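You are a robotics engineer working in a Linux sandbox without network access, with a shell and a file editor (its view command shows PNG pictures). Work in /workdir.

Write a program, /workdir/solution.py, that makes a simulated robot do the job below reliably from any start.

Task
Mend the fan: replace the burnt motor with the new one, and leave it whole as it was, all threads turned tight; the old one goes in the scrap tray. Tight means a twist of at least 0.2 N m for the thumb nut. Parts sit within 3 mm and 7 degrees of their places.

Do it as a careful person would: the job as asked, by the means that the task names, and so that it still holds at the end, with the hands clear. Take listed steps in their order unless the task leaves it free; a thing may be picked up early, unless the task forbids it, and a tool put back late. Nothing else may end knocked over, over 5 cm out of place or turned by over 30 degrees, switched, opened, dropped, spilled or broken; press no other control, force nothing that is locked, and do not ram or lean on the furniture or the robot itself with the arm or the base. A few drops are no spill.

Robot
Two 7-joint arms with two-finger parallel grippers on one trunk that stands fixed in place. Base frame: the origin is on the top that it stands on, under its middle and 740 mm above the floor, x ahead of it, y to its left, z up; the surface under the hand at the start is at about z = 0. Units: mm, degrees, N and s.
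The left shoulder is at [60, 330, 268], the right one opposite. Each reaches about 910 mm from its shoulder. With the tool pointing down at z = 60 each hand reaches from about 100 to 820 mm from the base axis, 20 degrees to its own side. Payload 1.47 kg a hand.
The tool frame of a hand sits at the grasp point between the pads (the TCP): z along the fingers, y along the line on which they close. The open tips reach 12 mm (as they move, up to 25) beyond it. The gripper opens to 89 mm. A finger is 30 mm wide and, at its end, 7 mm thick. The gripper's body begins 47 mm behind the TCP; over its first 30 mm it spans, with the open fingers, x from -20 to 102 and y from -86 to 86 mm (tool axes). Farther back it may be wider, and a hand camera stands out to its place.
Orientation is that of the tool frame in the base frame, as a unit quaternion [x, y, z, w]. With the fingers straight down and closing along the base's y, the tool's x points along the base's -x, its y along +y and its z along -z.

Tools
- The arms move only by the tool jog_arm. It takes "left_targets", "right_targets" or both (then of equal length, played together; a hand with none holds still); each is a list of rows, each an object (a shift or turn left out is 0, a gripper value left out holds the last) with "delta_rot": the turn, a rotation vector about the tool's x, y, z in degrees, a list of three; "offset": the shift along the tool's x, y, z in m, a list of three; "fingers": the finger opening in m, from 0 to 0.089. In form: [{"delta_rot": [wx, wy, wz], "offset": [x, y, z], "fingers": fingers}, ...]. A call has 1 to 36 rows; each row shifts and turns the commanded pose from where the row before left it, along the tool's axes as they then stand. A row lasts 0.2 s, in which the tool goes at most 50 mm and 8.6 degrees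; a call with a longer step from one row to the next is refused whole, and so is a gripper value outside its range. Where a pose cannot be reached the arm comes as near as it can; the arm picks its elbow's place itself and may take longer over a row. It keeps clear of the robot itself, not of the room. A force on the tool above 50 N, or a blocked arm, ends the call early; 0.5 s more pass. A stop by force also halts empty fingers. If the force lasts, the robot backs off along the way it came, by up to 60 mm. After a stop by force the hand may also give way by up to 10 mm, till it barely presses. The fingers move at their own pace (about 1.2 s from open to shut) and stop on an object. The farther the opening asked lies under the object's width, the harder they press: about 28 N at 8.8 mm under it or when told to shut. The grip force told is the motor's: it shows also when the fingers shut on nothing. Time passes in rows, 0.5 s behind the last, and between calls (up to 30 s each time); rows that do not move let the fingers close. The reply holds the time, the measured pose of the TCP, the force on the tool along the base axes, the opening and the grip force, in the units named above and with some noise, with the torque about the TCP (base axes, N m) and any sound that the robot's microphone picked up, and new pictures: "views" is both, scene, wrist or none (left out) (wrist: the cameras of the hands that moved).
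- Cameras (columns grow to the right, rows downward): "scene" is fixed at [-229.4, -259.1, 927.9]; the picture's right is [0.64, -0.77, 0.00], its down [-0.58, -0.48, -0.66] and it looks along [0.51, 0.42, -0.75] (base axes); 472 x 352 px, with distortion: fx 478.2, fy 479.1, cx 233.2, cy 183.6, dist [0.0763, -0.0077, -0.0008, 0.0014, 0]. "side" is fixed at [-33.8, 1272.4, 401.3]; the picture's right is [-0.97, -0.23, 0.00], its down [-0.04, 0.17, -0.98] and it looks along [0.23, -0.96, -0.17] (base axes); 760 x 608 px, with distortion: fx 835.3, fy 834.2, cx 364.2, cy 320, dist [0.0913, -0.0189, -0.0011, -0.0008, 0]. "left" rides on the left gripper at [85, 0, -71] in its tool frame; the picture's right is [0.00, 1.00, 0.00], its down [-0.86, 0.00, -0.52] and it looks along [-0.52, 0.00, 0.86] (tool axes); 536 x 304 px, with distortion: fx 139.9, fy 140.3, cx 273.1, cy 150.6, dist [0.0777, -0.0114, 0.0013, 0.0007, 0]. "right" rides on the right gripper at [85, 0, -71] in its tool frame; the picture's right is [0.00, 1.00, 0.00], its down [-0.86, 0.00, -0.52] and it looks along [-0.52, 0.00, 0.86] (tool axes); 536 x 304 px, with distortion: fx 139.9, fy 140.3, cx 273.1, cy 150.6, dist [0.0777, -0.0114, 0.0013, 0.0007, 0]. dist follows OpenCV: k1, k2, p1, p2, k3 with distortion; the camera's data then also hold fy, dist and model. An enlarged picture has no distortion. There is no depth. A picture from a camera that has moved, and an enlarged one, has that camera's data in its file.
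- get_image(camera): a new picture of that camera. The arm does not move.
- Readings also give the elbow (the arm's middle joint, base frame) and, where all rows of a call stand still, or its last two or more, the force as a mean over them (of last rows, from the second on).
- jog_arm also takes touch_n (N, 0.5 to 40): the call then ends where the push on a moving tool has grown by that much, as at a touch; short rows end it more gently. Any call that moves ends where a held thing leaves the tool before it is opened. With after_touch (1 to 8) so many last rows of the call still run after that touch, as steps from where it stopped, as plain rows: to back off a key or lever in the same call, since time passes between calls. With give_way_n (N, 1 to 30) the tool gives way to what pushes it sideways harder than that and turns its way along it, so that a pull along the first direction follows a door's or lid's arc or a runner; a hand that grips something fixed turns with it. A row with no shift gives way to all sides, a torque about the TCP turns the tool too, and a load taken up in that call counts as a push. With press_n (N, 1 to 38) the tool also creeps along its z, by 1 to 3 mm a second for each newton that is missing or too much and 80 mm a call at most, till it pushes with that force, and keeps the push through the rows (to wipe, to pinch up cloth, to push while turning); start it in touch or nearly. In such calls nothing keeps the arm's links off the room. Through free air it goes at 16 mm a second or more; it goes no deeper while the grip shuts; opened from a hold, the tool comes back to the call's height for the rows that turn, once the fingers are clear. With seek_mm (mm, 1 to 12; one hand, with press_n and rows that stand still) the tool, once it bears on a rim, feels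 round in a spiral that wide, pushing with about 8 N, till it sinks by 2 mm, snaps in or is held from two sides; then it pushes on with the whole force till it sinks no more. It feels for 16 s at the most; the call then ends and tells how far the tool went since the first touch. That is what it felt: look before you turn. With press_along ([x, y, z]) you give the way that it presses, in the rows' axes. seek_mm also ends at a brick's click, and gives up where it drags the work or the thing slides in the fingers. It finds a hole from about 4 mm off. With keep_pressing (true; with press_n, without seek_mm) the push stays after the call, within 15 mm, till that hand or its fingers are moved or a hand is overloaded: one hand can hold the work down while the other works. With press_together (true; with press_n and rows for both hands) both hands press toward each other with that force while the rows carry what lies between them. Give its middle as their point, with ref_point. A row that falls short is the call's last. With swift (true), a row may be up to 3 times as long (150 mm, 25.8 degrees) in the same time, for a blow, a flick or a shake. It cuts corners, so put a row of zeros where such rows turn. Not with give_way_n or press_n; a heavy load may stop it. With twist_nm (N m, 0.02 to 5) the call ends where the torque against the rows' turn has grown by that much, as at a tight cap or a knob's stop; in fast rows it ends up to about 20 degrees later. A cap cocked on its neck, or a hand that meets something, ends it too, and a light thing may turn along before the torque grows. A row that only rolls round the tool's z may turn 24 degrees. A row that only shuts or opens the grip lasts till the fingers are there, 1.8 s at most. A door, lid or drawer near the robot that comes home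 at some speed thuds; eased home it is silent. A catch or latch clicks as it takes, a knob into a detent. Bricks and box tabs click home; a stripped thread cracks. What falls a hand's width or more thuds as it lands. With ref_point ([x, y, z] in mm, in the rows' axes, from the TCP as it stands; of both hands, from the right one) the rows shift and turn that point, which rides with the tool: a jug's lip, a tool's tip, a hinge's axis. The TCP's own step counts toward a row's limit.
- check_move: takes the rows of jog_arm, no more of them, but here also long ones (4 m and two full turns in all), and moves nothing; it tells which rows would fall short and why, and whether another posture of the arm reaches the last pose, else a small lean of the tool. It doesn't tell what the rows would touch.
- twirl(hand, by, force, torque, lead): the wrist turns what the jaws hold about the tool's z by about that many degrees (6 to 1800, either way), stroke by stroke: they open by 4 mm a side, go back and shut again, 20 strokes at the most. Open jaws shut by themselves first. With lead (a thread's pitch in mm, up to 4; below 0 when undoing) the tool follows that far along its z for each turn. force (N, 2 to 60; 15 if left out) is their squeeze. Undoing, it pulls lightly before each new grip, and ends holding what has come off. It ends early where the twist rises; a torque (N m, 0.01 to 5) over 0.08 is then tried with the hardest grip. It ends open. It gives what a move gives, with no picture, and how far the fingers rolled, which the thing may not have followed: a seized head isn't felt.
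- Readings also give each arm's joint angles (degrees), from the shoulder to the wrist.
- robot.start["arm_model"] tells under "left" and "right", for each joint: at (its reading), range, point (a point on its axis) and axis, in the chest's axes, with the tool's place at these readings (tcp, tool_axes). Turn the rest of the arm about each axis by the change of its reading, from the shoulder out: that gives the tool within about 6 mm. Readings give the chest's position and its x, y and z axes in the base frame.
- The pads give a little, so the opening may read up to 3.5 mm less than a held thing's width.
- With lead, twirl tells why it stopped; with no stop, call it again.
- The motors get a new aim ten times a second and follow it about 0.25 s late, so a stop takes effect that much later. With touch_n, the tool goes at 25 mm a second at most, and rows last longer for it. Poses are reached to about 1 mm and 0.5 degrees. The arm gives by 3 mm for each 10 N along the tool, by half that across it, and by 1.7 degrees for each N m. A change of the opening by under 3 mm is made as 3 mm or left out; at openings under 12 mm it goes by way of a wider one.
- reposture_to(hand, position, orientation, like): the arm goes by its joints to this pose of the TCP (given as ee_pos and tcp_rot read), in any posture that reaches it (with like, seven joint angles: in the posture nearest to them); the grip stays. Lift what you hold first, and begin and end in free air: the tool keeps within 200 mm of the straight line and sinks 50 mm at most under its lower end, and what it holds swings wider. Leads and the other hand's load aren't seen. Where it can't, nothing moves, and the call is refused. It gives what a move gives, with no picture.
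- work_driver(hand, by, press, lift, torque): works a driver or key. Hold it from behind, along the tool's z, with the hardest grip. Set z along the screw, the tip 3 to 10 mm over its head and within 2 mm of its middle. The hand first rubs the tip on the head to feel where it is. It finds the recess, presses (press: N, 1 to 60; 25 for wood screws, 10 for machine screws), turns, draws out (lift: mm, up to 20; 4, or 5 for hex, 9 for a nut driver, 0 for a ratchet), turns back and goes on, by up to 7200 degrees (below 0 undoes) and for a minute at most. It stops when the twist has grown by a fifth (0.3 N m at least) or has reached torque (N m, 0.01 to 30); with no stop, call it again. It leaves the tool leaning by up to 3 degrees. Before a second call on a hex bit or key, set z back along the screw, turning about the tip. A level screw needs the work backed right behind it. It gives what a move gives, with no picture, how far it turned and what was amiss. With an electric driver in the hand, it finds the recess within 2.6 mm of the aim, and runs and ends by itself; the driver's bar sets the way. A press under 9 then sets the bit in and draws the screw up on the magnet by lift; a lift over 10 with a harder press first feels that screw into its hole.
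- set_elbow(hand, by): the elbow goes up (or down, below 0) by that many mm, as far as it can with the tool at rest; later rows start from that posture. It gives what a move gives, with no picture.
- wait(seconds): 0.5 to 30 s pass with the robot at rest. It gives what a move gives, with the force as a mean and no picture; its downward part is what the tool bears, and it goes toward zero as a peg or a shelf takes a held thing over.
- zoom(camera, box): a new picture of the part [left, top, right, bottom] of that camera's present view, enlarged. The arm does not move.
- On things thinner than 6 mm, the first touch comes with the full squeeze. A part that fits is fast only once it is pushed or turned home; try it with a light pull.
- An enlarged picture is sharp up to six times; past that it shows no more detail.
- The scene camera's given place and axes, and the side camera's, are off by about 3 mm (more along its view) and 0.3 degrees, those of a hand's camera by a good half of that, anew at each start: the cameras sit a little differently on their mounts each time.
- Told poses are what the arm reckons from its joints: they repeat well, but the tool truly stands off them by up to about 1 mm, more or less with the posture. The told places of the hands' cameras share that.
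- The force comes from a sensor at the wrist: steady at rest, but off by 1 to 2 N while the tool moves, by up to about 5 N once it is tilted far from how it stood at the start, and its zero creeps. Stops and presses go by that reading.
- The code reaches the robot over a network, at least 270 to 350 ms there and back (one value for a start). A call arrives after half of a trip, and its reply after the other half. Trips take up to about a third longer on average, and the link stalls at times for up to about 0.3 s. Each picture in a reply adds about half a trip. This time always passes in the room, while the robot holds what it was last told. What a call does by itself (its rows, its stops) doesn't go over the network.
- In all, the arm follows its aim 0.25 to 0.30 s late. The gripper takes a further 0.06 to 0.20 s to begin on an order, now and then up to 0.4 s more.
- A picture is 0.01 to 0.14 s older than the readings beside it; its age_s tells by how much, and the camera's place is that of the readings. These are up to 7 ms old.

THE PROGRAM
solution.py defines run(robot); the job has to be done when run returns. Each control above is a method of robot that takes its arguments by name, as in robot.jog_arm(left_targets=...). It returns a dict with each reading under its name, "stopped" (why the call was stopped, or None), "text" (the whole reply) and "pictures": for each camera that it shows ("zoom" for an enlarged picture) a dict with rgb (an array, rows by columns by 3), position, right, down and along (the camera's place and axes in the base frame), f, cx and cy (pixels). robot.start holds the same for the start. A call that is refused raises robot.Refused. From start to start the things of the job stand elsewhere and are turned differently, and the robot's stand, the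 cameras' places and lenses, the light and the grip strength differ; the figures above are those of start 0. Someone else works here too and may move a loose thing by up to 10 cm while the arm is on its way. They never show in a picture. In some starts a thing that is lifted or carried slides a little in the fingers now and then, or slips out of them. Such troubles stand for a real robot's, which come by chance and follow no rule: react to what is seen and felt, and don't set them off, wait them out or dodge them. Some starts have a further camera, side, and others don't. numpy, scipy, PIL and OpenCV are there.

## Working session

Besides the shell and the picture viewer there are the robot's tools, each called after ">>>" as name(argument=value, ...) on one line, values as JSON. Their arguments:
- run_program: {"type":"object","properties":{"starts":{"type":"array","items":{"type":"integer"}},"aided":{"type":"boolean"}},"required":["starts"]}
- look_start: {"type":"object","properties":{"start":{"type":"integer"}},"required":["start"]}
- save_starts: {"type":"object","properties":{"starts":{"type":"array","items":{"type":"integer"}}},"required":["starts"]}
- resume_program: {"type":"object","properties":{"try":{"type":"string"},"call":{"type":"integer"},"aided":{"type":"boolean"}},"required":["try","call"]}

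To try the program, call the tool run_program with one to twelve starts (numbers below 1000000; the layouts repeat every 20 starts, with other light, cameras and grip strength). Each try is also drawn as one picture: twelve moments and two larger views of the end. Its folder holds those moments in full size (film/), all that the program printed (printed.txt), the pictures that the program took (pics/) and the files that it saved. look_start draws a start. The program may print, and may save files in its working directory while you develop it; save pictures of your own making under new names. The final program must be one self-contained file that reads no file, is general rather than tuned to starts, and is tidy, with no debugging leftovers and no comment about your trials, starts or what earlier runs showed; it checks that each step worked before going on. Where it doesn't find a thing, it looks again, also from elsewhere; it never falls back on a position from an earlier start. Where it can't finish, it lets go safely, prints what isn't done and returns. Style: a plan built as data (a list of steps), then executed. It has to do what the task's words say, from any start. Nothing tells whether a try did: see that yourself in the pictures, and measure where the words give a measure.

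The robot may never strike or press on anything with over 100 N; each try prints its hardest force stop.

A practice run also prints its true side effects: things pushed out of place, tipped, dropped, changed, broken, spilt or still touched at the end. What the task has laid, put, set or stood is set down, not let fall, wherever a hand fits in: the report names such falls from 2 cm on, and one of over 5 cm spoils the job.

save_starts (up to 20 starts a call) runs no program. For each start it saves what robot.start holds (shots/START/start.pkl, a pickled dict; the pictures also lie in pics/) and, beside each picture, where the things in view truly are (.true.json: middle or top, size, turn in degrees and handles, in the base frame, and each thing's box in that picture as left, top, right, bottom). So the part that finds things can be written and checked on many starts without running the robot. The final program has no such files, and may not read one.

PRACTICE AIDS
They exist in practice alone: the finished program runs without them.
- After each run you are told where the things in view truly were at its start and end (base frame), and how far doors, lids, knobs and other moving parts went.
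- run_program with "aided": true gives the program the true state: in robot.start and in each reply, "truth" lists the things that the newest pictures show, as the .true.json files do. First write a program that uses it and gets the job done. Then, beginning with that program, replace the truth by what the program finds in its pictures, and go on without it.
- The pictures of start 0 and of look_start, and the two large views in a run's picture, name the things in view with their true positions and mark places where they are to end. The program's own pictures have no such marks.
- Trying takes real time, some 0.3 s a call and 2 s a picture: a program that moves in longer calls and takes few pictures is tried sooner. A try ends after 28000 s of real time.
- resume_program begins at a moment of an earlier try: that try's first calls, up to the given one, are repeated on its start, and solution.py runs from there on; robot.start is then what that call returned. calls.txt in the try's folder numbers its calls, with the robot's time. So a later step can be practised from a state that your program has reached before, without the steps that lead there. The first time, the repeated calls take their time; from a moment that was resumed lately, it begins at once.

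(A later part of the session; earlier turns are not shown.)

```bash
cd /workdir; cat src/a_geometry.py src/b_shapes.py
```

```text
"""Mend the fan: take it apart, swap the burnt motor for the new one and build it up again.

Everything is found with the hand cameras, by matching simple solid models of the parts to the
pictures.  Lengths are in mm, angles in degrees and forces in N; poses are in the base frame
unless said otherwise.  The job itself is the list PLAN at the end of this file.
"""
from contextlib import suppress
from dataclasses import dataclass, replace
from functools import lru_cache
from itertools import chain, islice, product
from operator import itemgetter

import cv2
import numpy as np
from scipy.ndimage import distance_transform_edt, maximum_filter1d
from scipy.spatial.transform import Rotation


# ------------------------------------------------------------------------------------ geometry

def wrap(angle, period=360.0):
    return (angle + period / 2) % period - period / 2


def unit(vectors):
    return vectors / np.maximum(np.linalg.norm(vectors, axis=-1, keepdims=True), 1e-9)


def ramp(value, low, high):
    return np.clip((value - low) / (high - low), 0, 1)


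def spin(*rotation_vector):
    return Rotation.from_rotvec(rotation_vector, degrees=True).as_matrix()


class Pose:
    """A place t and a turn R.  Multiplying chains two poses; calling one moves points."""

    def __init__(self, t=(0, 0, 0), R=np.eye(3)):
        self.t, self.R = np.array(t, float), R

    def __mul__(self, other):
        return Pose(self(other.t), self.R @ other.R)

    def __call__(self, points):
        return np.asarray(points, float) @ self.R.T + self.t

    @property
    def inverse(self):
        return Pose(-self.t @ self.R, self.R.T)

    @property
    def yaw(self):
        return np.degrees(np.arctan2(self.R[1, 0] - self.R[0, 1], self.R[0, 0] + self.R[1, 1]))

    @property
    def lean(self):
        return np.degrees(np.arccos(np.clip(self.R[2, 2], -1, 1)))

    @property
    def heading(self):
        """The way that the z axis leans to."""
        return np.degrees(np.arctan2(self.R[1, 2], self.R[0, 2]))

    def shifted(self, shift):
        return Pose(self.t + shift, self.R)

    def raised(self, height):
        return self.shifted([0, 0, height])

    def at_height(self, z):
        return self.raised(z - self.t[2])

    def turn_to(self, other):
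        """The rotation vector, in this pose's own axes, that turns it like the other."""
        return Rotation.from_matrix(self.R.T @ other.R).as_rotvec(degrees=True)

    def towards(self, other, share):
        return Pose(self.t + share * (other.t - self.t), self.R @ spin(*share * self.turn_to(other)))


def upright(x=0.0, y=0.0, z=0.0, yaw=0.0):
    return Pose([x, y, z], spin(0, 0, yaw))


def leaning(point, heading, lean):
    return Pose(point, spin(0, 0, heading) @ spin(0, lean, 0))


def hand_down(point, yaw, tilt=0.0):
    """A tool pose with the fingers down and the camera on the side that yaw points to.

    A positive tilt leans the hand away from the camera's side, so that the camera rises.
    """
    return Pose(point, spin(0, 0, yaw) @ np.diag([1.0, -1, -1]) @ spin(0, tilt, 0))


def circle(radius, z, x=0.0, y=0.0, count=24):
    angles = np.linspace(0, 2 * np.pi, count + 1)
    return np.stack([x + radius * np.cos(angles), y + radius * np.sin(angles), z + 0 * angles], 1)


def rectangle(x0, x1, y0, y1, z):
    return np.array([[x0, y0, z], [x1, y0, z], [x1, y1, z], [x0, y1, z], [x0, y0, z]], float)


def along(line, spacing):
    """Evenly spread points on a line of corners, and the line's direction at each."""
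    line = np.asarray(line, float)
    steps = np.diff(line, axis=0)
    run = np.r_[0, np.cumsum(np.linalg.norm(steps, axis=1))]
    count = int(run[-1] / spacing + 0.77)
    at = (np.arange(count) + 0.5) * run[-1] / max(count, 1)
    piece = np.searchsorted(run, at) - 1
    directions = unit(steps[piece])
    return line[piece] + directions * (at - run[piece])[:, None], directions


def dots(line, spacing):
    return along(line, spacing)[0]


def around(points, count):
    """The points repeated count times round the z axis."""
    return [upright(yaw=360 * k / count)(points) for k in range(count)]


class Shape:
    """A body made of upright cylinders (x, y, radius, z0, z1) and boxes (x0, x1, y0, y1, z0, z1).

    Further edges come as lines of corners, and thin rods as (line, radius).  Colours names
    points at which a picture should show a colour.  The body looks the same again after a
    turn by period about its z axis.
    """

    def __init__(self, cylinders=(), boxes=(), lines=(), rods=(), colours=None, period=360, spacing=3.0):
        self.cylinders = np.array(cylinders, float).reshape(-1, 5)
        self.boxes = np.array(boxes, float).reshape(-1, 3, 2)
        self.colours = {name: np.vstack(points) for name, points in (colours or {}).items()}
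        self.period = period
        lines, rods = list(lines), list(rods)
        for x, y, radius, z0, z1 in cylinders:
            lines += [circle(radius, z, x, y, 60) for z in (z0, z1)]
            rods.append(([[x, y, z0], [x, y, z1]], radius))
        for x0, x1, y0, y1, z0, z1 in boxes:
            lines += [rectangle(x0, x1, y0, y1, z) for z in (z0, z1)]
            lines += [[[x, y, z0], [x, y, z1]] for x in (x0, x1) for y in (y0, y1)]
        edges = [(line, 0) for line in lines] + [(line, side * radius) for line, radius in rods for side in (-1, 1)]
        samples = [(*along(line, spacing), offset) for line, offset in edges]
        self.points = np.vstack([points for points, _, _ in samples])
        self.tangents = np.vstack([tangents for _, tangents, _ in samples])
        self.offsets = np.hstack([np.full(len(points), offset) for points, _, offset in samples])
        self.low, self.high = self.points.min(0), self.points.max(0)
        self.middle = (self.low + self.high) / 2
        self.size = np.linalg.norm(self.points - self.middle, axis=1).max()
        self.radius = np.linalg.norm(self.points[:, :2], axis=1).max()

    def lowest(self, pose):
        return pose(self.points)[:, 2].min()

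    def outline(self, eye):
        """The edge points as they lie when seen from eye."""
        return self.points + self.offsets[:, None] * unit(np.cross(self.tangents, eye - self.points))

    def hides(self, points, eye, skin=0.25):
        """Which points cannot be seen from eye, because the body is in the way."""
        start, ray = points[:, None], (eye - points)[:, None] + 1e-7
        ends = (self.boxes + [skin, -skin] - start[..., None]) / ray[..., None]
        boxed = np.maximum(ends.min(-1).max(-1), 0) < np.minimum(ends.max(-1).min(-1), 1)
        ends = (self.cylinders[:, 3:] + [skin, -skin] - start[..., 2:]) / ray[..., 2:]
        off, flat = start[..., :2] - self.cylinders[:, :2], ray[..., :2]
        speed = (flat ** 2).sum(-1)
        nearest = -(off * flat).sum(-1) / speed
        half = np.sqrt(np.maximum(0, nearest ** 2 - ((off ** 2).sum(-1) - (self.cylinders[:, 2] - skin) ** 2) / speed))
        enter = np.maximum(np.maximum(nearest - half, ends.min(-1)), 0)
        leave = np.minimum(np.minimum(nearest + half, ends.max(-1)), 1)
        return boxed.any(1) | (enter < leave).any(1)

    def distance(self, points):
        """How far each of the points is from the body."""
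        at = points[..., None, :]
        outside = np.maximum(0, np.maximum(self.boxes[..., 0] - at, at - self.boxes[..., 1]))
        across = np.linalg.norm(at[..., :2] - self.cylinders[:, :2], axis=-1) - self.cylinders[:, 2]
        beyond = np.maximum(self.cylinders[:, 3] - at[..., 2], at[..., 2] - self.cylinders[:, 4])
        return np.minimum(np.linalg.norm(outside, axis=-1).min(-1, initial=np.inf),
                          np.hypot(np.maximum(across, 0), np.maximum(beyond, 0)).min(-1, initial=np.inf))


def gap(movers, obstacles, enough=25.0):
    """The least distance between two lists of (shape, pose), told only up to enough."""
    least = enough
    for pair in product(movers, obstacles):
        for (solid, place), (other, other_place) in (pair, pair[::-1]):
            if np.linalg.norm(place(solid.middle) - other_place(other.middle)) < solid.size + other.size + least:
                points = (place.inverse * other_place)(other.points)
                near = ((points > solid.low - least) & (points < solid.high + least)).all(1)
                least = solid.distance(points[near]).min(initial=least)
    return least


# -------------------------------------------------------------------------------------- shapes
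# Each shape has its origin under its axis.  The motor's coil lies towards x, in the fan too.

CORNERS = list(product((-70, 70), repeat=2))
STUDS = (-54, 54)
THREAD = 6          # mm, and as many turns, from where a nut takes to where it is tight
TIGHT = 0.2         # N m
BLADE = [(9.2, 1.8, 15.1), (24.5, 5.4, 15.1), (42.2, 12.2, 15.5), (50.9, 10.7, 15.5), (55.2, 1.5, 15.2),
         (54.4, -9.6, 8.1), (51.3, -19.5, 2.1), (44.2, -27.4, 1.4), (34.5, -27.3, 1.2), (18.8, -15.9, 1.0),
         (6.9, -6.4, 0.9)]

FRAME = Shape(
    cylinders=[(x, y, *part) for x, y in CORNERS for part in ((5.35, 6, 98), (3, 98, 105))]
    + [(0, y, *part) for y in STUDS for part in ((5.8, 6, 49), (3, 49, 65))] + [(0, 0, 13, 6, 12)],
    boxes=[(-83.8, 83.8, -83.8, 83.8, 0, 5.6)],
    colours={"solid": [dots(rectangle(-79, 79, -79, 79, 6), 20), circle(35, 6, count=6)],
             "mat": [dots(rectangle(-91, 91, -91, 91, 6), 23)]},
    period=90, spacing=4)
GUARD = Shape(
    cylinders=[(x, y, 7.35, 0, 12.1) for x, y in CORNERS] + [(0, 0, 15.9, 8.9, 24.6)],
    rods=[(circle(radius, 10.6, count=60), 1.3) for radius in (28, 41, 54, 67)]
    + [(spoke, 2.55) for spoke in around([[12, 12, 10.6], [64, 64, 10.6]], 4)],
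    colours={"solid": [circle(4, 12, x, y, 4) for x, y in CORNERS] + [circle(12, 24, count=8)],
             "mat": [circle(84, 12, count=4), circle(47, 12, count=4)] + around([[84, 56, 12], [56, 84, 12]], 4)},
    period=90, spacing=4)
WHEEL = Shape(
    cylinders=[(0, 0, 8.95, 0, 29.4)], lines=around(BLADE, 5),
    colours={"solid": around([[22, -5, 9], [40, 6, 9], [50, 0, 9], [47, -16, 9], [37, -19, 9]], 5),
             "mat": around([[42, 22, 9], [62, 0, 9], [59, -17, 9]], 5)},
    period=72, spacing=2.5)
NUT = Shape(
    cylinders=[(0, 0, 12.45, 6.4, 16.5), (0, 0, 6.5, 0, 6.4)], lines=[circle(3.3, z) for z in (0, 16.5)],
    colours={"solid": [circle(9, 16, count=10)], "mat": [circle(17, 16, count=10)]},
    period=1, spacing=1.5)
BRIDGE = Shape(
    boxes=[(-16.7, 16.7, -65.6, 65.6, 9.9, 12.5), (-16.7, -15.3, -59, 59, 0, 9.9), (15.3, 16.7, -59, 59, 0, 9.9)],
    lines=[circle(10.4, 12.5)] + [circle(3.65, 12.5, 0, y) for y in STUDS],
    colours={"solid": [dots(rectangle(-13, 13, -62, 62, 12), 13)], "mat": [dots(rectangle(-22, 22, -71, 71, 12), 15)]},
    period=180, spacing=2.5)
GROMMET = Shape(
    cylinders=[(0, 0, 12.3, 0, 10.2), (0, 0, 9.5, 10.2, 14.8)], lines=[circle(7.5, 14.8)],
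    colours={"dark": [circle(10, 10, count=10)], "mat": [circle(17, 10, count=10)]},
    period=1, spacing=1.5)
BURNT_MOTOR, NEW_MOTOR = (Shape(
    cylinders=[(0, 0, 10.7, 24.8, 30.9), (0, 0, 7, 30.9, 38.4), (0, 0, 1.96, 38.4, 81.2)],
    boxes=[(-21.5, 42, -23, 23, 8.8, 24.8), (23.9, 48.5, -15.7, 15.7, 1, 35.1)],
    colours={coil: [dots(rectangle(27, 45, -12, 12, 34), 8)], "solid": [dots(rectangle(-17, 20, -19, 19, 24), 12)],
             "mat": [dots(rectangle(-28, 58, -30, 30, 24), 15)]},
    spacing=2.5) for coil in ("dark", "blue"))
TRAY = Shape(
    boxes=[(x - 1.1, x + 1.1, -69, 69, 0, 33) for x in (-63, 63)] + [(-62, 62, -73, 73, 0, 3.5)]
    + [(-58, 58, y - 1.1, y + 1.1, 0, 33) for y in (-73.5, 73.5)],
    colours={"red": [dots(rectangle(-58, 58, -68, 68, 33), 18)], "mat": [dots(rectangle(-72, 72, -82, 82, 33), 20)]},
    period=180, spacing=6)
LEAFLET = Shape(
    boxes=[(0.575 * z - 97, 97, -212, 212, z, z + 22) for z in range(0, 264, 22)],
    colours={"solid": [dots([[-91, -205, 10], [-91, 205, 10]], 25)]
             + [[[0.575 * z - 97, y, z] for y in (-203, 203)] for z in (10, 60, 60, 120, 120)],
             "mat": [dots([[-105, -205, 0], [-105, 205, 0]], 25)]
             + [[[0.575 * z - 97, y, z] for y in (-222, 222)] for z in (10, 60, 60, 120, 120)]},
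    period=180, spacing=25)     # it faces the robot, so only half of all turns need be tried
COLUMNS = Shape(cylinders=[(60, y, *part) for y in (-330, 330) for part in ((70, 0, 40), (80, 40, 330))], spacing=20)
MAST = Shape(
    cylinders=[(0, 0, 52, 0, 70)],
    boxes=[(-40, 75, -32, 32, 65, 115)]
    + [(-z / 4 - 20, 45 - z / 4, -25, 25, z, z + 100) for z in range(110, 800, 100)],
    spacing=20)


@lru_cache(maxsize=None)
def gripper(opening):
    """The fingers and the gripper's body, in the tool frame."""
    tip = np.interp(opening, [0, 24, 50, 70, 89], [24, 25, 22.8, 18.5, 12.2])
    finger = [(15.5, 7, tip - 8, tip), (15.5, 13, -18, tip - 8), (8, 24, -30, -12), (8, 52, -50, -28)]
    return Shape(boxes=[(-24, 37, -51, 51, -150, -47)]
                 + [(-half, half, *sorted((side * opening / 2, side * (opening / 2 + thick))), z0, z1)
                    for half, thick, z0, z1 in finger for side in (-1, 1)], spacing=8)


WRIST = Shape(cylinders=[(0, 0, 52, -300, -150)], boxes=[(76, 108, -14, 14, -98, -63), (37, 92, -10, 10, -150, -85)],
              spacing=15)


@dataclass
class Handling:
    """A kind of grip on a part."""
    width: float                # of the part between the fingers
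    point: tuple                # on the part, which the finger tips go to or pass by depth
    yaws: tuple = tuple(range(0, 360, 30))      # that the hand may have on the part
    tilts: tuple = (0,)
    depth: float = 0.0
    makeshift: bool = False     # only good for putting the part down somewhere better


@dataclass
class Grip:
    pose: Pose                  # of the part, in the tool frame
    width: float
    makeshift: bool
    short: float                # by how much the fingers stay short of their place, to keep off the ground

    @property
    def opening(self):
        return self.width + 12

    @property
    def fingers(self):
        return gripper(round(self.width))

    def tool(self, place):
        """The tool's pose when the part is at this place."""
        return place * self.pose.inverse


@dataclass(eq=False)
class Thing:
    name: str
    shape: Shape
    handlings: tuple = ()
    seat: Pose = None           # its place in the fan, in the frame's axes
    lead: float = 0.0           # how far above its seat it can first meet the fan
    place: str = "fan"          # or "table", "hand", "tray", "lost", or "astray" when it lies anyhow
    pose: Pose = None
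    tumbles: str = None         # the colour to look for, if it is small and may land any way up
    soft: bool = False          # it loses its shape in the grip
    tight: bool = False         # the fan has to be held down to get it off
    sweep: float = 0.0          # how far the hand rolls to either side, to work its thread
    turns: float = 0.0          # how far it is on its thread

    def grips(self):
        """The grips that can be had on the part as it lies now."""
        for handling in self.handlings:
            fingers = gripper(round(handling.width))
            for yaw, tilt in product(handling.yaws, handling.tilts):
                tool = self.pose * hand_down(handling.point, yaw, tilt) * Pose([0, 0, handling.depth - fingers.high[2]])
                if tool.lean > 134 and not (handling.makeshift and self.place == "fan"):
                    short = max(0, max(0, self.shape.lowest(self.pose)) + 1.8 - fingers.lowest(tool))
                    grip = Grip(tool.raised(short).inverse * self.pose, handling.width,
                                handling.makeshift or self.place == "astray", short)
                    if short < handling.depth + 1 and self.rests(grip):
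                        yield grip

    def rests(self, grip):
        """The poses at the origin in which a grip can set the part down, the most upright first."""
        rests = []
        for lean in (0, 100, -100, 180) if self.tumbles else (0,):
            rest = Pose(R=spin(*lean * unit(grip.pose.R[1] * [1, 1, 0])))
            tool = grip.tool(rest)
            if -38 < np.degrees(np.arctan2(tool.R[2, 0], -tool.R[2, 2])) < 72:
                rests.append(rest.raised(max(0, -self.shape.lowest(rest), -grip.fingers.lowest(tool))))
        return rests


def list_things():
    any_way, aslant = tuple(range(-180, 180, 10)), (0, -20, 20, -35, 35)
    motor = (Handling(46, (14, 0, 15), yaws=(0, 180), tilts=(0, -20, 20)),
             Handling(71, (13.5, 0, 16), yaws=(-90, 90), tilts=(-20, 20)),
             Handling(4, (0, 0, 50), tilts=aslant, makeshift=True))
    grommet = Handling(24.8, (0, 0, 2)), Handling(24.8, (0, 0, 5), tilts=any_way, depth=8, makeshift=True)
    bridge = (Handling(34, (0, 0, 5), yaws=(-90, 90)),
              *(Handling(34, (0, y, 5), yaws=(-90, 90), tilts=aslant, depth=3, makeshift=True) for y in (0, -45, 45)))
    nut = (Handling(24.8, (0, 0, 3), yaws=tuple(range(0, 360, 60))),
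           Handling(24.8, (0, 0, 11.5), tilts=any_way, depth=8, makeshift=True))
    wheel, guard = ((Handling(width, (0, 0, z)), Handling(width, (0, 0, z + 4), tilts=(-20, 20), makeshift=True))
                    for width, z in ((18, 19.5), (32, 14)))
    things = [
        Thing("frame", FRAME, place="table"), Thing("tray", TRAY, place="table"),
        Thing("leaflet", LEAFLET, place="table"),
        Thing("new motor", NEW_MOTOR, motor, upright(z=6), 10, place="table"),
        Thing("burnt motor", BURNT_MOTOR, motor, upright(z=6), 10),
        Thing("grommet", GROMMET, grommet, upright(z=38), 50, tumbles="dark", soft=True),
        Thing("bridge", BRIDGE, bridge, upright(z=40), 48),
        *(Thing(name, NUT, nut, upright(0, y, 52), 14, tumbles="brass", sweep=88, turns=THREAD)
          for name, y in zip(("first nut", "second nut"), STUDS)),
        Thing("wheel", WHEEL, wheel, upright(z=70), 19),
        Thing("guard", GUARD, guard, upright(z=98), 9, tight=True)]
    return {thing.name: thing for thing in things}
```

```bash
cd /workdir; cat src/c_vision.py src/d_arm.py
```

```text
# -------------------------------------------------------------------------------------- vision

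class View:
    """A picture with its camera.  Mount corrects the camera's told place (mm) and turn (degrees)."""

    def __init__(self, picture, mount=np.zeros(6), fingers=()):
        self.told = Pose(picture["position"], np.array([picture[k] for k in ("right", "down", "along")], float).T)
        self.focal = np.array([picture["f"], picture.get("fy") or picture["f"]])
        self.centre = np.array([picture["cx"], picture["cy"]])
        self.distortion = picture.get("dist")
        self.rgb = np.asarray(picture["rgb"], np.float32)
        self.fingers = list(fingers)
        self.remount(mount)
        smooth = cv2.GaussianBlur(np.sqrt(self.rgb + 6), (0, 0), 0.9)
        self.slopes = [cv2.Sobel(smooth, -1, 1, 0) / 8, cv2.Sobel(smooth, -1, 0, 1) / 8]
        self.grain = max(0.04, float(np.median(np.linalg.norm(self.slopes[0], axis=2))))

    def remount(self, mount):
        self.camera = self.told * Pose(mount[:3], spin(*mount[3:]))
        self.eye = self.camera.t

    def project(self, points):
        local = self.camera.inverse(points)
        depth = np.maximum(local[..., 2], 1.0)
        x, y = local[..., 0] / depth, local[..., 1] / depth
        if self.distortion is not None:
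            k1, k2, p1, p2 = self.distortion[:4]
            r2 = np.minimum(x * x + y * y, 5.0)
            gain = 1 + k1 * r2 + k2 * r2 * r2
            x, y = (x * gain + 2 * p1 * x * y + p2 * (r2 + 2 * x * x),
                    y * gain + 2 * p2 * x * y + p1 * (r2 + 2 * y * y))
        return np.stack([x, y], -1) * self.focal + self.centre

    def shows(self, pixels):
        return ((pixels > 2) & (pixels < np.array(self.rgb.shape[1::-1]) - 3)).all(-1)

    @staticmethod
    def sample(image, pixels, outside=0.0):
        return cv2.remap(image, pixels.astype(np.float32), None, cv2.INTER_LINEAR, borderValue=outside)

    @lru_cache(maxsize=12)
    def colour(self, name):
        """How surely each pixel has the named colour, from 0 to 1; shadows hardly change it."""
        r, g, b = np.log(cv2.GaussianBlur(self.rgb, (0, 0), 0.8) + 8).transpose(2, 0, 1)
        mat = ramp(2 * g - r - b, 0.12, 0.22) * ramp(g - r, 0.0, 0.08)
        if name == "dark":
            return (1 - mat) * ramp(np.percentile(g, 70) - g, 0.5, 0.9).astype(np.float32)
        return {"mat": mat,
                "blue": ramp(b - r, 0.2, 0.45) * ramp(b - g, 0.06, 0.2),
                "red": ramp(r - g, 0.6, 1.0),
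                "brass": ramp(np.minimum(r, g) - b, 0.2, 0.45) * ramp(g - r, -0.6, -0.4)}[name]

    def edges(self, shape, pose, others=()):
        """The visible edge points of a shape, their pixels, their normals in the picture, and
        by how many pixels each edge moves along its normal for a mm along each base axis."""
        points, tangents = pose(shape.outline(pose.inverse(self.eye))), shape.tangents @ pose.R.T
        pixels = self.project(points)
        seen = self.shows(pixels)
        for body, place in [(shape, pose), *others, *self.fingers]:
            seen[seen] = ~body.hides(place.inverse(points[seen]), place.inverse(self.eye))
        points, pixels = points[seen], pixels[seen]
        normals = unit(self.project(points + 0.1 * tangents[seen]) - pixels)[:, ::-1] * [1, -1]
        gains = [((self.project(points + 0.1 * axis) - pixels) * normals).sum(1) * 10 for axis in np.eye(3)]
        return points, pixels, normals, np.stack(gains, 1)

    def profiles(self, pixels, normals, reach):
        """The strength, from 0 to 1, of edges with these normals, up to reach pixels to each side."""
        if not len(pixels):
            return np.zeros((0, 2 * reach + 1))
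        track = pixels[:, None] + np.arange(-reach, reach + 1)[:, None] * normals[:, None]
        by_x, by_y = (self.sample(slope, track) for slope in self.slopes)
        nx, ny = normals[:, 0, None, None], normals[:, 1, None, None]
        strength = np.linalg.norm(by_x * nx + by_y * ny, axis=2) - 0.5 * np.linalg.norm(by_y * nx - by_x * ny, axis=2)
        strength = np.maximum(0, strength - self.grain)
        return strength / (strength + 0.25 + 2 * self.grain)

    def nearest_edges(self, pixels, normals, reach=4):
        """How far along its normal the likeliest edge lies from each pixel, and its weight."""
        profiles = self.profiles(pixels, normals, reach + 1)
        before, here, after = profiles[:, :-2], profiles[:, 1:-1], profiles[:, 2:]
        offsets = np.arange(-reach, reach + 1) + (after - before) / np.maximum(4 * here - 2 * (before + after), 1e-6)
        weights = np.where((here > before) & (here >= after), here ** 2 / (1 + (offsets / (reach / 3)) ** 2) ** 2, 0)
        best = np.arange(len(pixels)), weights.argmax(1)
        return np.clip(offsets[best], -reach, reach), weights[best]

    def hits(self, shape, pose, others, changes):
        """For each of many small changes of a pose, the strength that the picture has at each visible edge."""
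        points, pixels, normals, gains = self.edges(shape, pose, others)
        if not len(points):
            return np.zeros((len(changes), 0))
        shifts = changes @ leverage(points, gains, pose(shape.middle)).T
        reach = int(min(np.abs(shifts).max(), 90)) + 1
        profiles = maximum_filter1d(self.profiles(pixels, normals, reach), 1 + 2 * int(shifts.std() / 6), axis=1)
        return profiles[np.arange(len(points)), np.clip(np.rint(shifts).astype(int), -reach, reach) + reach]


def moved(pose, change, pivot):
    """The pose shifted by change[:3] and turned about pivot by change[3:], both in base axes."""
    turn = spin(*change[3:])
    return Pose(pivot + change[:3] + turn @ (pose.t - pivot), turn @ pose.R)


def leverage(points, gains, pivot):
    """Pixels of edge movement for each mm of shift and each degree of turn about pivot."""
    return np.hstack([gains, np.radians(np.cross(points - pivot, gains))])


def matches(views, shape, pose, others, reach=4):
    """For each visible edge point in the views: its leverage, and the offset and weight of the picture's edge."""
    found = []
    for view in views:
        points, pixels, normals, gains = view.edges(shape, pose, others)
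        found.append((leverage(points, gains, pose(shape.middle)), *view.nearest_edges(pixels, normals, reach)))
    return [np.concatenate(column) for column in zip(*found)]


def fit(views, shape, guess, play, others=(), axes=np.eye(3)):
    """Lay a shape on the edges in some views.  Play is how far it may shift along and turn about the
    given axes from the guess.  Returns its pose and the share of its visible edges that agree."""
    pose, pivot = guess, guess(shape.middle)
    scale = np.kron(np.eye(2), axes) * play
    trials = np.random.default_rng(0).uniform(-1, 1, (2500, 6))
    trials[0] = state = np.zeros(6)
    for spread in (1, 0.5, 0.2):
        hits = np.hstack([view.hits(shape, pose, others, spread * trials @ scale.T) for view in views])
        if hits.shape[1] < 12:
            return guess, 0.0
        scores = hits.mean(1) * (1 - 0.04 * ((state + spread * trials) ** 2)[:, np.nonzero(play)[0]].mean(1))
        state = state + spread * trials[scores.argmax()]
        pose = moved(guess, scale @ state, pivot)
    for reach in (6, 5, 4, 4, 3, 3):
        rows, offsets, weights = matches(views, shape, pose, others, reach)
        rows = rows @ scale
        weighted = rows.T * weights * 60 / max(len(rows), 60)
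        state = state + np.linalg.solve(weighted @ rows + np.eye(6), weighted @ offsets - state)
        pose = moved(guess, scale @ state, pivot)
    agreed = agreement(views, shape, pose, others)
    return pose, agreed.sum() / max(len(agreed), 20)


def agreement(views, shape, pose, others):
    """For each visible edge point of a shape, how surely the picture has an edge there, from 0 to 1."""
    return ramp(matches(views, shape, pose, others)[2], 0.02, 0.1)


def likeness(view, shape, pose):
    """How well a picture has the colours of a shape that stands on the bare mat, from 0 to 1."""
    score = 1.0
    for name, points in shape.colours.items():
        found = view.sample(view.colour("mat" if name == "solid" else name), view.project(pose(points))[None]).mean()
        score *= 1 - found if name == "solid" else found
    return float(score)


def calibrate(views, shape, pose):
    """Work out a hand camera's mount from views of one thing that stands on the table.
    Returns the mount and the thing's pose."""
    doubt = np.array([2, 2, 2, 0.2, 0.2, 0.2, 50, 50, 0.3, 0.05, 0.05, 20])
    starts = [fit([view], shape, pose, [5, 5, 0, 0, 0, 2])[0] for view in views]
    state = np.zeros(12)
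    for round_ in range(10):
        normal, pull = np.eye(12), -state
        place = moved(pose, (doubt * state)[6:], pose.t)
        for view, start in zip(views, starts):
            matched = start if round_ == 0 else place
            points, pixels, normals, gains = view.edges(shape, matched)
            offsets, weights = view.nearest_edges(pixels, normals)
            offsets = offsets + ((points - place(matched.inverse(points))) * gains).sum(1)
            by_camera = -leverage(points, gains, view.eye) @ np.kron(np.eye(2), view.camera.R)
            rows = np.hstack([by_camera, leverage(points, gains, pose.t)]) * doubt
            weighted = rows.T * weights * 100 / max(len(points), 100)
            normal, pull = normal + weighted @ rows, pull + weighted @ offsets
        state = state + np.linalg.solve(normal, pull)
        for view in views:
            view.remount((doubt * state)[:6])
    return (doubt * state)[:6], moved(pose, (doubt * state)[6:], pose.t)


class Chart:
    """The colours that some views show, laid out on a grid over the table at any height."""

    def __init__(self, views, low, high, cell):
        self.views, self.low, self.cell, self.layers = views, np.array(low, float), cell, {}
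        axes = [np.arange(a, b, cell) for a, b in zip(low, high)]
        self.grid = np.stack(np.meshgrid(*axes, indexing="ij"), -1)

    def layer(self, name, z):
        """Bare mat counts where any view shows it, behind or under a cell; 'solid' is where
        none shows it behind.  Unseen cells are 0."""
        if (name, z) not in self.layers:
            points = np.dstack([self.grid, np.full(self.grid.shape[:2], z)])
            colour = "mat" if name == "solid" else name
            found = np.max([v.sample(v.colour(colour), v.project(points), -1.0) for v in self.views], 0)
            found = np.where(found < 0, 0, 1 - found if name == "solid" else found)
            self.layers[name, z] = np.maximum(found, self.layer(name, 0)) if name == "mat" and z else found
        return self.layers[name, z]

    def lookup(self, layer, points):
        cells = np.clip(np.rint((points[:, :2] - self.low) / self.cell).astype(int), 0, np.array(layer.shape) - 1)
        return layer[tuple(cells.T)]

    def search(self, shape, z=0.0, count=3):
        """The likeliest poses of a shape that stands upright at height z, as (score, pose)."""
        margin = int(max(np.abs(p[:, :2]).max() for p in shape.colours.values()) * 1.5 / self.cell) + 1
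        rows, columns = self.grid.shape[:2]
        padded = {(name, h): np.pad(self.layer(name, z + h), margin)
                  for name, points in shape.colours.items() for h in set(points[:, 2])}
        best, best_yaw = np.zeros((2, rows, columns))
        for yaw in np.arange(-shape.period / 2, shape.period / 2, max(3.0, np.degrees(1.5 * self.cell / shape.radius))):
            score = 1.0
            for name, points in shape.colours.items():
                cells = margin + np.rint(upright(yaw=yaw)(points)[:, :2] / self.cell).astype(int)
                score = score * sum(padded[name, h][i:i + rows, j:j + columns]
                                    for (i, j), h in zip(cells, points[:, 2])) / len(points)
            best_yaw[score > best] = yaw
            best = np.maximum(best, score)
        best, found = cv2.GaussianBlur(best, (0, 0), 1.0), []
        for _ in range(count):
            cell = np.unravel_index(best.argmax(), best.shape)
            found.append((float(best[cell]), upright(*self.grid[cell], z, best_yaw[cell])))
            best[np.linalg.norm(self.grid - self.grid[cell], axis=2) < shape.radius] = 0
        return found

    def patches(self, name, count=12):
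        """The likeliest middles of small things of some colour, at any height, as (score, point)."""
        heights, scores, found = np.arange(6, 110, 6), [], []
        for z in heights:
            points = np.dstack([self.grid, np.full(self.grid.shape[:2], z)])
            layers = [view.sample(view.colour(name), view.project(points)) for view in self.views]
            layers = [np.subtract(*(cv2.GaussianBlur(layer, (0, 0), blur / self.cell) for blur in (5, 16)))
                      for layer in layers]
            scores.append(np.sort(layers, 0)[-2:].mean(0) - z / 2000)
        best, best_height = np.max(scores, 0), heights[np.argmax(scores, 0)]
        for _ in range(count):
            cell = np.unravel_index(best.argmax(), best.shape)
            found.append((float(best[cell]), np.r_[self.grid[cell], best_height[cell]]))
            best[np.linalg.norm(self.grid - self.grid[cell], axis=2) < 18] = 0
        return found


# ---------------------------------------------------------------------------------------- arms

class Trouble(Exception):
    """A step did not go as planned."""


class Refused(Trouble):
    """The robot would not make a move."""


class Slipped(Trouble):
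    """The part has left the fingers."""


class Moved(Trouble):
    """A thing is no longer where it was seen."""


class Link:
    """The robot and its latest readings."""

    def __init__(self, robot):
        self.robot, self.readings = robot, dict(robot.start)

    def call(self, control, **arguments):
        try:
            reply = getattr(self.robot, control)(**arguments)
        except self.robot.Refused as refusal:
            raise Refused(str(refusal)) from refusal
        self.readings.update(reply)
        return reply


class Arm:
    GIVE = np.array([0.15, 0.15, 0.3])      # mm for each newton, along the tool's axes
    RADII = np.array([56] * 14 + [25, 35])  # of the balls of the skeleton
    HAND = np.arange(16) > 10               # which of those make up the hand

    def __init__(self, link, side):
        start = link.robot.start
        self.link, self.side, self.outward = link, side, 1 if side == "left" else -1
        model, chest = start["arm_model"][side], Pose(start["chest position"], np.array(start["chest axes"]).T)
        self.zero, self.limits = np.array(model["at"]), np.array(model["range"])
        self.pivots, self.axes = chest(model["point"]), unit(np.array(model["axis"]) @ chest.R.T)
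        self.tool = chest * Pose(model["tcp"], np.array(model["tool_axes"]).T)
        self.shoulder = self.pivots[0]
        self.lens = View(start["pictures"][side], fingers=[(gripper(round(self.opening)), self.pose)])
        self.lens_tool = self.pose
        self.mount = np.zeros(6)
        self.aim = self.pose
        self.load = self.grip = None        # the thing held, and how
        self.station = None                 # the joints and the pose in which it waits, while it does
        self.way_back = []                  # while it holds the fan down: the poses by which it came
        self.bumps = np.empty((0, 7))       # postures in which it has met something unforeseen

    def read(self, name):
        return np.array(self.link.readings[f"{self.side}_{name}"], float)

    @property
    def pose(self):
        return Pose(self.read("ee_pos"), Rotation.from_quat(self.read("tcp_rot")).as_matrix())

    @property
    def joints(self):
        return self.read("joint angles")

    @property
    def force(self):
        return self.read("contact_force")

    @property
    def twist(self):
        """The torque in N m with which the hand turns a thing clockwise, seen from above."""
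        return self.read("ft_torque")[2]

    @property
    def opening(self):
        return float(self.read("grip_width"))

    @property
    def holds(self):
        return 0.3 * self.grip.width < self.opening < self.grip.width + 4 and self.read("gripper_force") > 3

    def bodies(self, pose):
        """The hand, with what it carries, as (shape, pose) for a pose of the tool."""
        hand = [(gripper(round(self.opening)), pose), (WRIST, pose)]
        return hand + ([(self.load.shape, pose * self.grip.pose)] if self.load else [])

    # Kinematics: each of these works on many postures at once.

    def forward(self, joints):
        """The joints' places and axes, and the tool's place and turn."""
        R, t = np.tile(np.eye(3), (len(joints), 1, 1)), np.zeros((len(joints), 3))
        places, axes = [], []
        for pivot, axis, angles in zip(self.pivots, self.axes, (joints - self.zero).T):
            places.append(R @ pivot + t)
            axes.append(R @ axis)
            turn = Rotation.from_rotvec(axes[-1] * angles[:, None], degrees=True).as_matrix()
            R, t = turn @ R, np.einsum("nij,nj->ni", turn, t - places[-1]) + places[-1]
        return np.stack(places, 1), np.stack(axes, 1), R @ self.tool.t + t, R @ self.tool.R

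    def solve(self, joints, goal, free=np.ones(7)):
        """Bring the tool to goal by the least joint movement; also tells which postures get there."""
        for _ in range(20):
            places, axes, t, R = self.forward(joints)
            error = np.hstack([goal.t - t, 250 * Rotation.from_matrix(goal.R @ R.transpose(0, 2, 1)).as_rotvec()])
            reached = np.linalg.norm(error, axis=1) < 1.5
            if reached.all():
                break
            J = np.concatenate([np.cross(axes, t[:, None] - places), 250 * axes], 2) * free[:, None]
            step = (J @ np.linalg.solve(J.transpose(0, 2, 1) @ J + 100 * np.eye(6), error[..., None]))[..., 0]
            joints = joints + np.degrees(step / np.maximum(1, np.abs(step).max(1, keepdims=True) / 0.35))
        return joints, reached

    def postures(self, goal):
        """Postures that reach goal, with the elbow swung to either side."""
        rolls = (0,) if goal.lean > 165 else (-70, 0, 70)
        joints = np.array([[0, -20, swing, 130, roll, 60, 0.0] for roll in rolls for swing in range(-75, 76, 15)])
        _, axes, t, _ = self.forward(joints)
        bearings = [np.arctan2(p[..., 1] - self.shoulder[1], p[..., 0] - self.shoulder[0]) for p in (goal.t, t)]
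        joints[:, 0] = np.degrees(bearings[0] - bearings[1]) * axes[:, 0, 2]
        _, axes, _, R = self.forward(joints)
        roll = R.transpose(0, 2, 1) @ goal.R
        joints[:, 6] = (np.degrees(np.arctan2(roll[:, 1, 0] - roll[:, 0, 1], roll[:, 0, 0] + roll[:, 1, 1]))
                        * (axes[:, 6] * R[:, :, 2]).sum(1))
        joints, reached = self.solve(joints, goal, free=np.array([1, 1, 0, 1, 1, 1, 1]))
        return wrap(joints[reached] - self.limits.mean(1)) + self.limits.mean(1)

    def slack(self, joints):
        """By how many degrees the joints stay off their stops, and the elbow and the wrist off being straight."""
        return np.column_stack([np.minimum(joints - self.limits[:, 0], self.limits[:, 1] - joints),
                                joints[:, 3] - 35, joints[:, 5] - 8])

    def tool_poses(self, joints):
        return [Pose(t, R) for t, R in zip(*self.forward(joints)[2:])]

    def skeleton(self, joints):
        """The middles of balls that cover the arm, from the shoulder out to the fingers."""
        places, axes, t, R = self.forward(joints)
        shoulder, elbow, wrist = places[:, 1], places[:, 3], places[:, 5]
        upper, back, out = places[:, 2] - shoulder, self.outward * axes[:, 4], self.outward * axes
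        return np.stack([shoulder + share * upper - bulge * out[:, 1]
                         for share, bulge in ((0, 0), (0, 78), (0.3, 60), (0.6, 10))]
                        + [elbow, elbow + 70 * out[:, 3], wrist + 255 * back + 35 * out[:, 3], wrist + 170 * back]
                        + [wrist + 85 * back + 25 * out[:, 5], wrist + 45 * out[:, 5], wrist]
                        + [t + R @ [x, 0, z] for x, z in ((0, -260), (0, -170), (0, -80), (92, -80), (0, 0))], 1)

    # Moves

    def command(self, control, **arguments):
        """A call that moves this arm; checks afterwards that the load is still there."""
        self.station = None
        reply = self.link.call(control, **arguments)
        if reply["stopped"]:
            self.aim = self.pose
        if self.load and not self.holds:
            self.link.call("jog_arm", **{f"{self.side}_targets": [{}] * 4})     # the fingers may yet get a hold
        if self.load and not self.holds:
            thing, self.load, self.aim = self.load, None, self.pose
            thing.place, thing.pose = "lost", self.pose * self.grip.pose
            raise Slipped(f"the {thing.name} slipped out of the fingers")
        return reply

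    def jog(self, rows, **options):
        return self.command("jog_arm", **{f"{self.side}_targets": rows}, **options)

    def rows(self, goal, step, turn=8.0):
        """The rows that lead to goal.  They are rounded as the robot takes them, so each one
        makes up for what the ones before it left out."""
        count = int(max(np.linalg.norm(goal.t - self.aim.t) / step, np.linalg.norm(self.aim.turn_to(goal)) / turn)) + 1
        rows, at = [], self.aim
        for k in range(count):
            ahead = self.aim.towards(goal, (k + 1) / count)
            shift, roll = at.inverse(ahead.t).round(1), at.turn_to(ahead).round(1)
            rows.append({"offset": (shift / 1000).round(4).tolist(), "delta_rot": roll.tolist()})
            at = at * Pose(shift, spin(*roll))
        return rows, at

    def move(self, goal, step=40.0, turn=8.0, touch=None, twist=None):
        """Go in a straight line.  With touch or twist, stop at that force or torque, and tell
        whether it was felt."""
        start, (rows, self.aim) = self.aim, self.rows(goal, step, turn)
        limit = {"touch_n": touch} if touch else {"twist_nm": twist} if twist else {}
        for first in range(0, len(rows), 36):
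            stopped = self.jog(rows[first:first + 36], **limit)["stopped"]
            if stopped and (not limit or any(word in stopped for word in ("blocked", "its limit", "left the tool"))):
                raise Trouble(f"the {self.side} arm was stopped: {stopped}")
            if stopped:
                whole, done = (np.r_[pose.t - start.t, start.turn_to(pose)] for pose in (goal, self.pose))
                self.aim = start.towards(goal, done @ whole / (whole @ whole))
                return True
        return False

    def settle(self, goal):
        """Go to a pose in free air and correct what is left."""
        self.move(goal)
        for _ in range(2):
            if np.linalg.norm(self.pose.t - goal.t) < 1.3 and np.linalg.norm(self.pose.turn_to(goal)) < 0.8:
                return
            self.aim = self.pose
            self.move(goal)
        if np.linalg.norm(self.pose.t - goal.t) > 3:
            raise Trouble(f"the {self.side} hand did not get to its place")

    def can_move(self, goal):
        rows = self.rows(goal, 30)[0][:36]
        return "fall short" not in self.link.call("check_move", **{f"{self.side}_targets": rows})["text"]

    def swing(self, goal, joints):
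        """Go to a pose by the joints.  If something is in the way, remember where and come back."""
        for pose, like in ((goal, joints), (self.pose, self.joints)):
            if not self.command("reposture_to", hand=self.side, position=pose.t.tolist(), like=like.tolist(),
                                orientation=Rotation.from_matrix(pose.R).as_quat().tolist())["stopped"]:
                self.aim = pose
                break
            self.bumps = np.vstack([self.bumps, self.joints])
        if self.aim is not goal:
            raise Trouble(f"something is in the {self.side} arm's way")

    def set_fingers(self, opening):
        if abs(opening - self.opening) > 2:
            self.jog([{"fingers": opening / 1000}, {}])

    def push(self, force, rounds=5, until=None):
        """Bear on what the hand touches till the force on the tool is this one (base axes).
        Ends early, and says so, when the sound named by until is heard."""
        for _ in range(rounds):
            missing = force - self.force
            if np.linalg.norm(missing) < 1 + 0.05 * np.linalg.norm(force):
                break
            self.move(self.aim.shifted(-self.aim.R @ (0.9 * self.GIVE * (missing @ self.aim.R))), step=2.5)
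            if until and until in self.link.readings["text"]:
                return True
        return False

    def seek(self):
        """Press the load down lightly and feel round for the place where it sinks in."""
        self.jog([{}, {}], press_n=8, seek_mm=4, press_along=(-self.pose.R[2]).tolist())
        self.aim = self.pose.shifted(-self.pose.R @ (self.GIVE * (self.force @ self.pose.R)))

    def look(self, points=None, margin=0.0):
        """A picture from this hand, enlarged to the points and margin mm round them."""
        if points is None:
            picture = self.link.call("get_image", camera=self.side)["pictures"][self.side]
        else:
            points = np.vstack([points + [x, y, 0] for x, y in product((-margin, margin), repeat=2)])
            pixels = self.lens.project((self.lens_tool * self.pose.inverse)(points))
            full = np.array(self.lens.rgb.shape[1::-1])
            low, high = np.clip(pixels.min(0), 0, full), np.clip(pixels.max(0), 0, full)
            size = np.clip(high - low, full / 6, full)
            low = np.clip((low + high - size) / 2, 0, full - size)
            box = [int(edge) for edge in (*low, *(low + size))]
            picture = self.link.call("zoom", camera=self.side, box=box)["pictures"]["zoom"]
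        return View(picture, self.mount, [(gripper(round(self.opening)), self.pose)])
```

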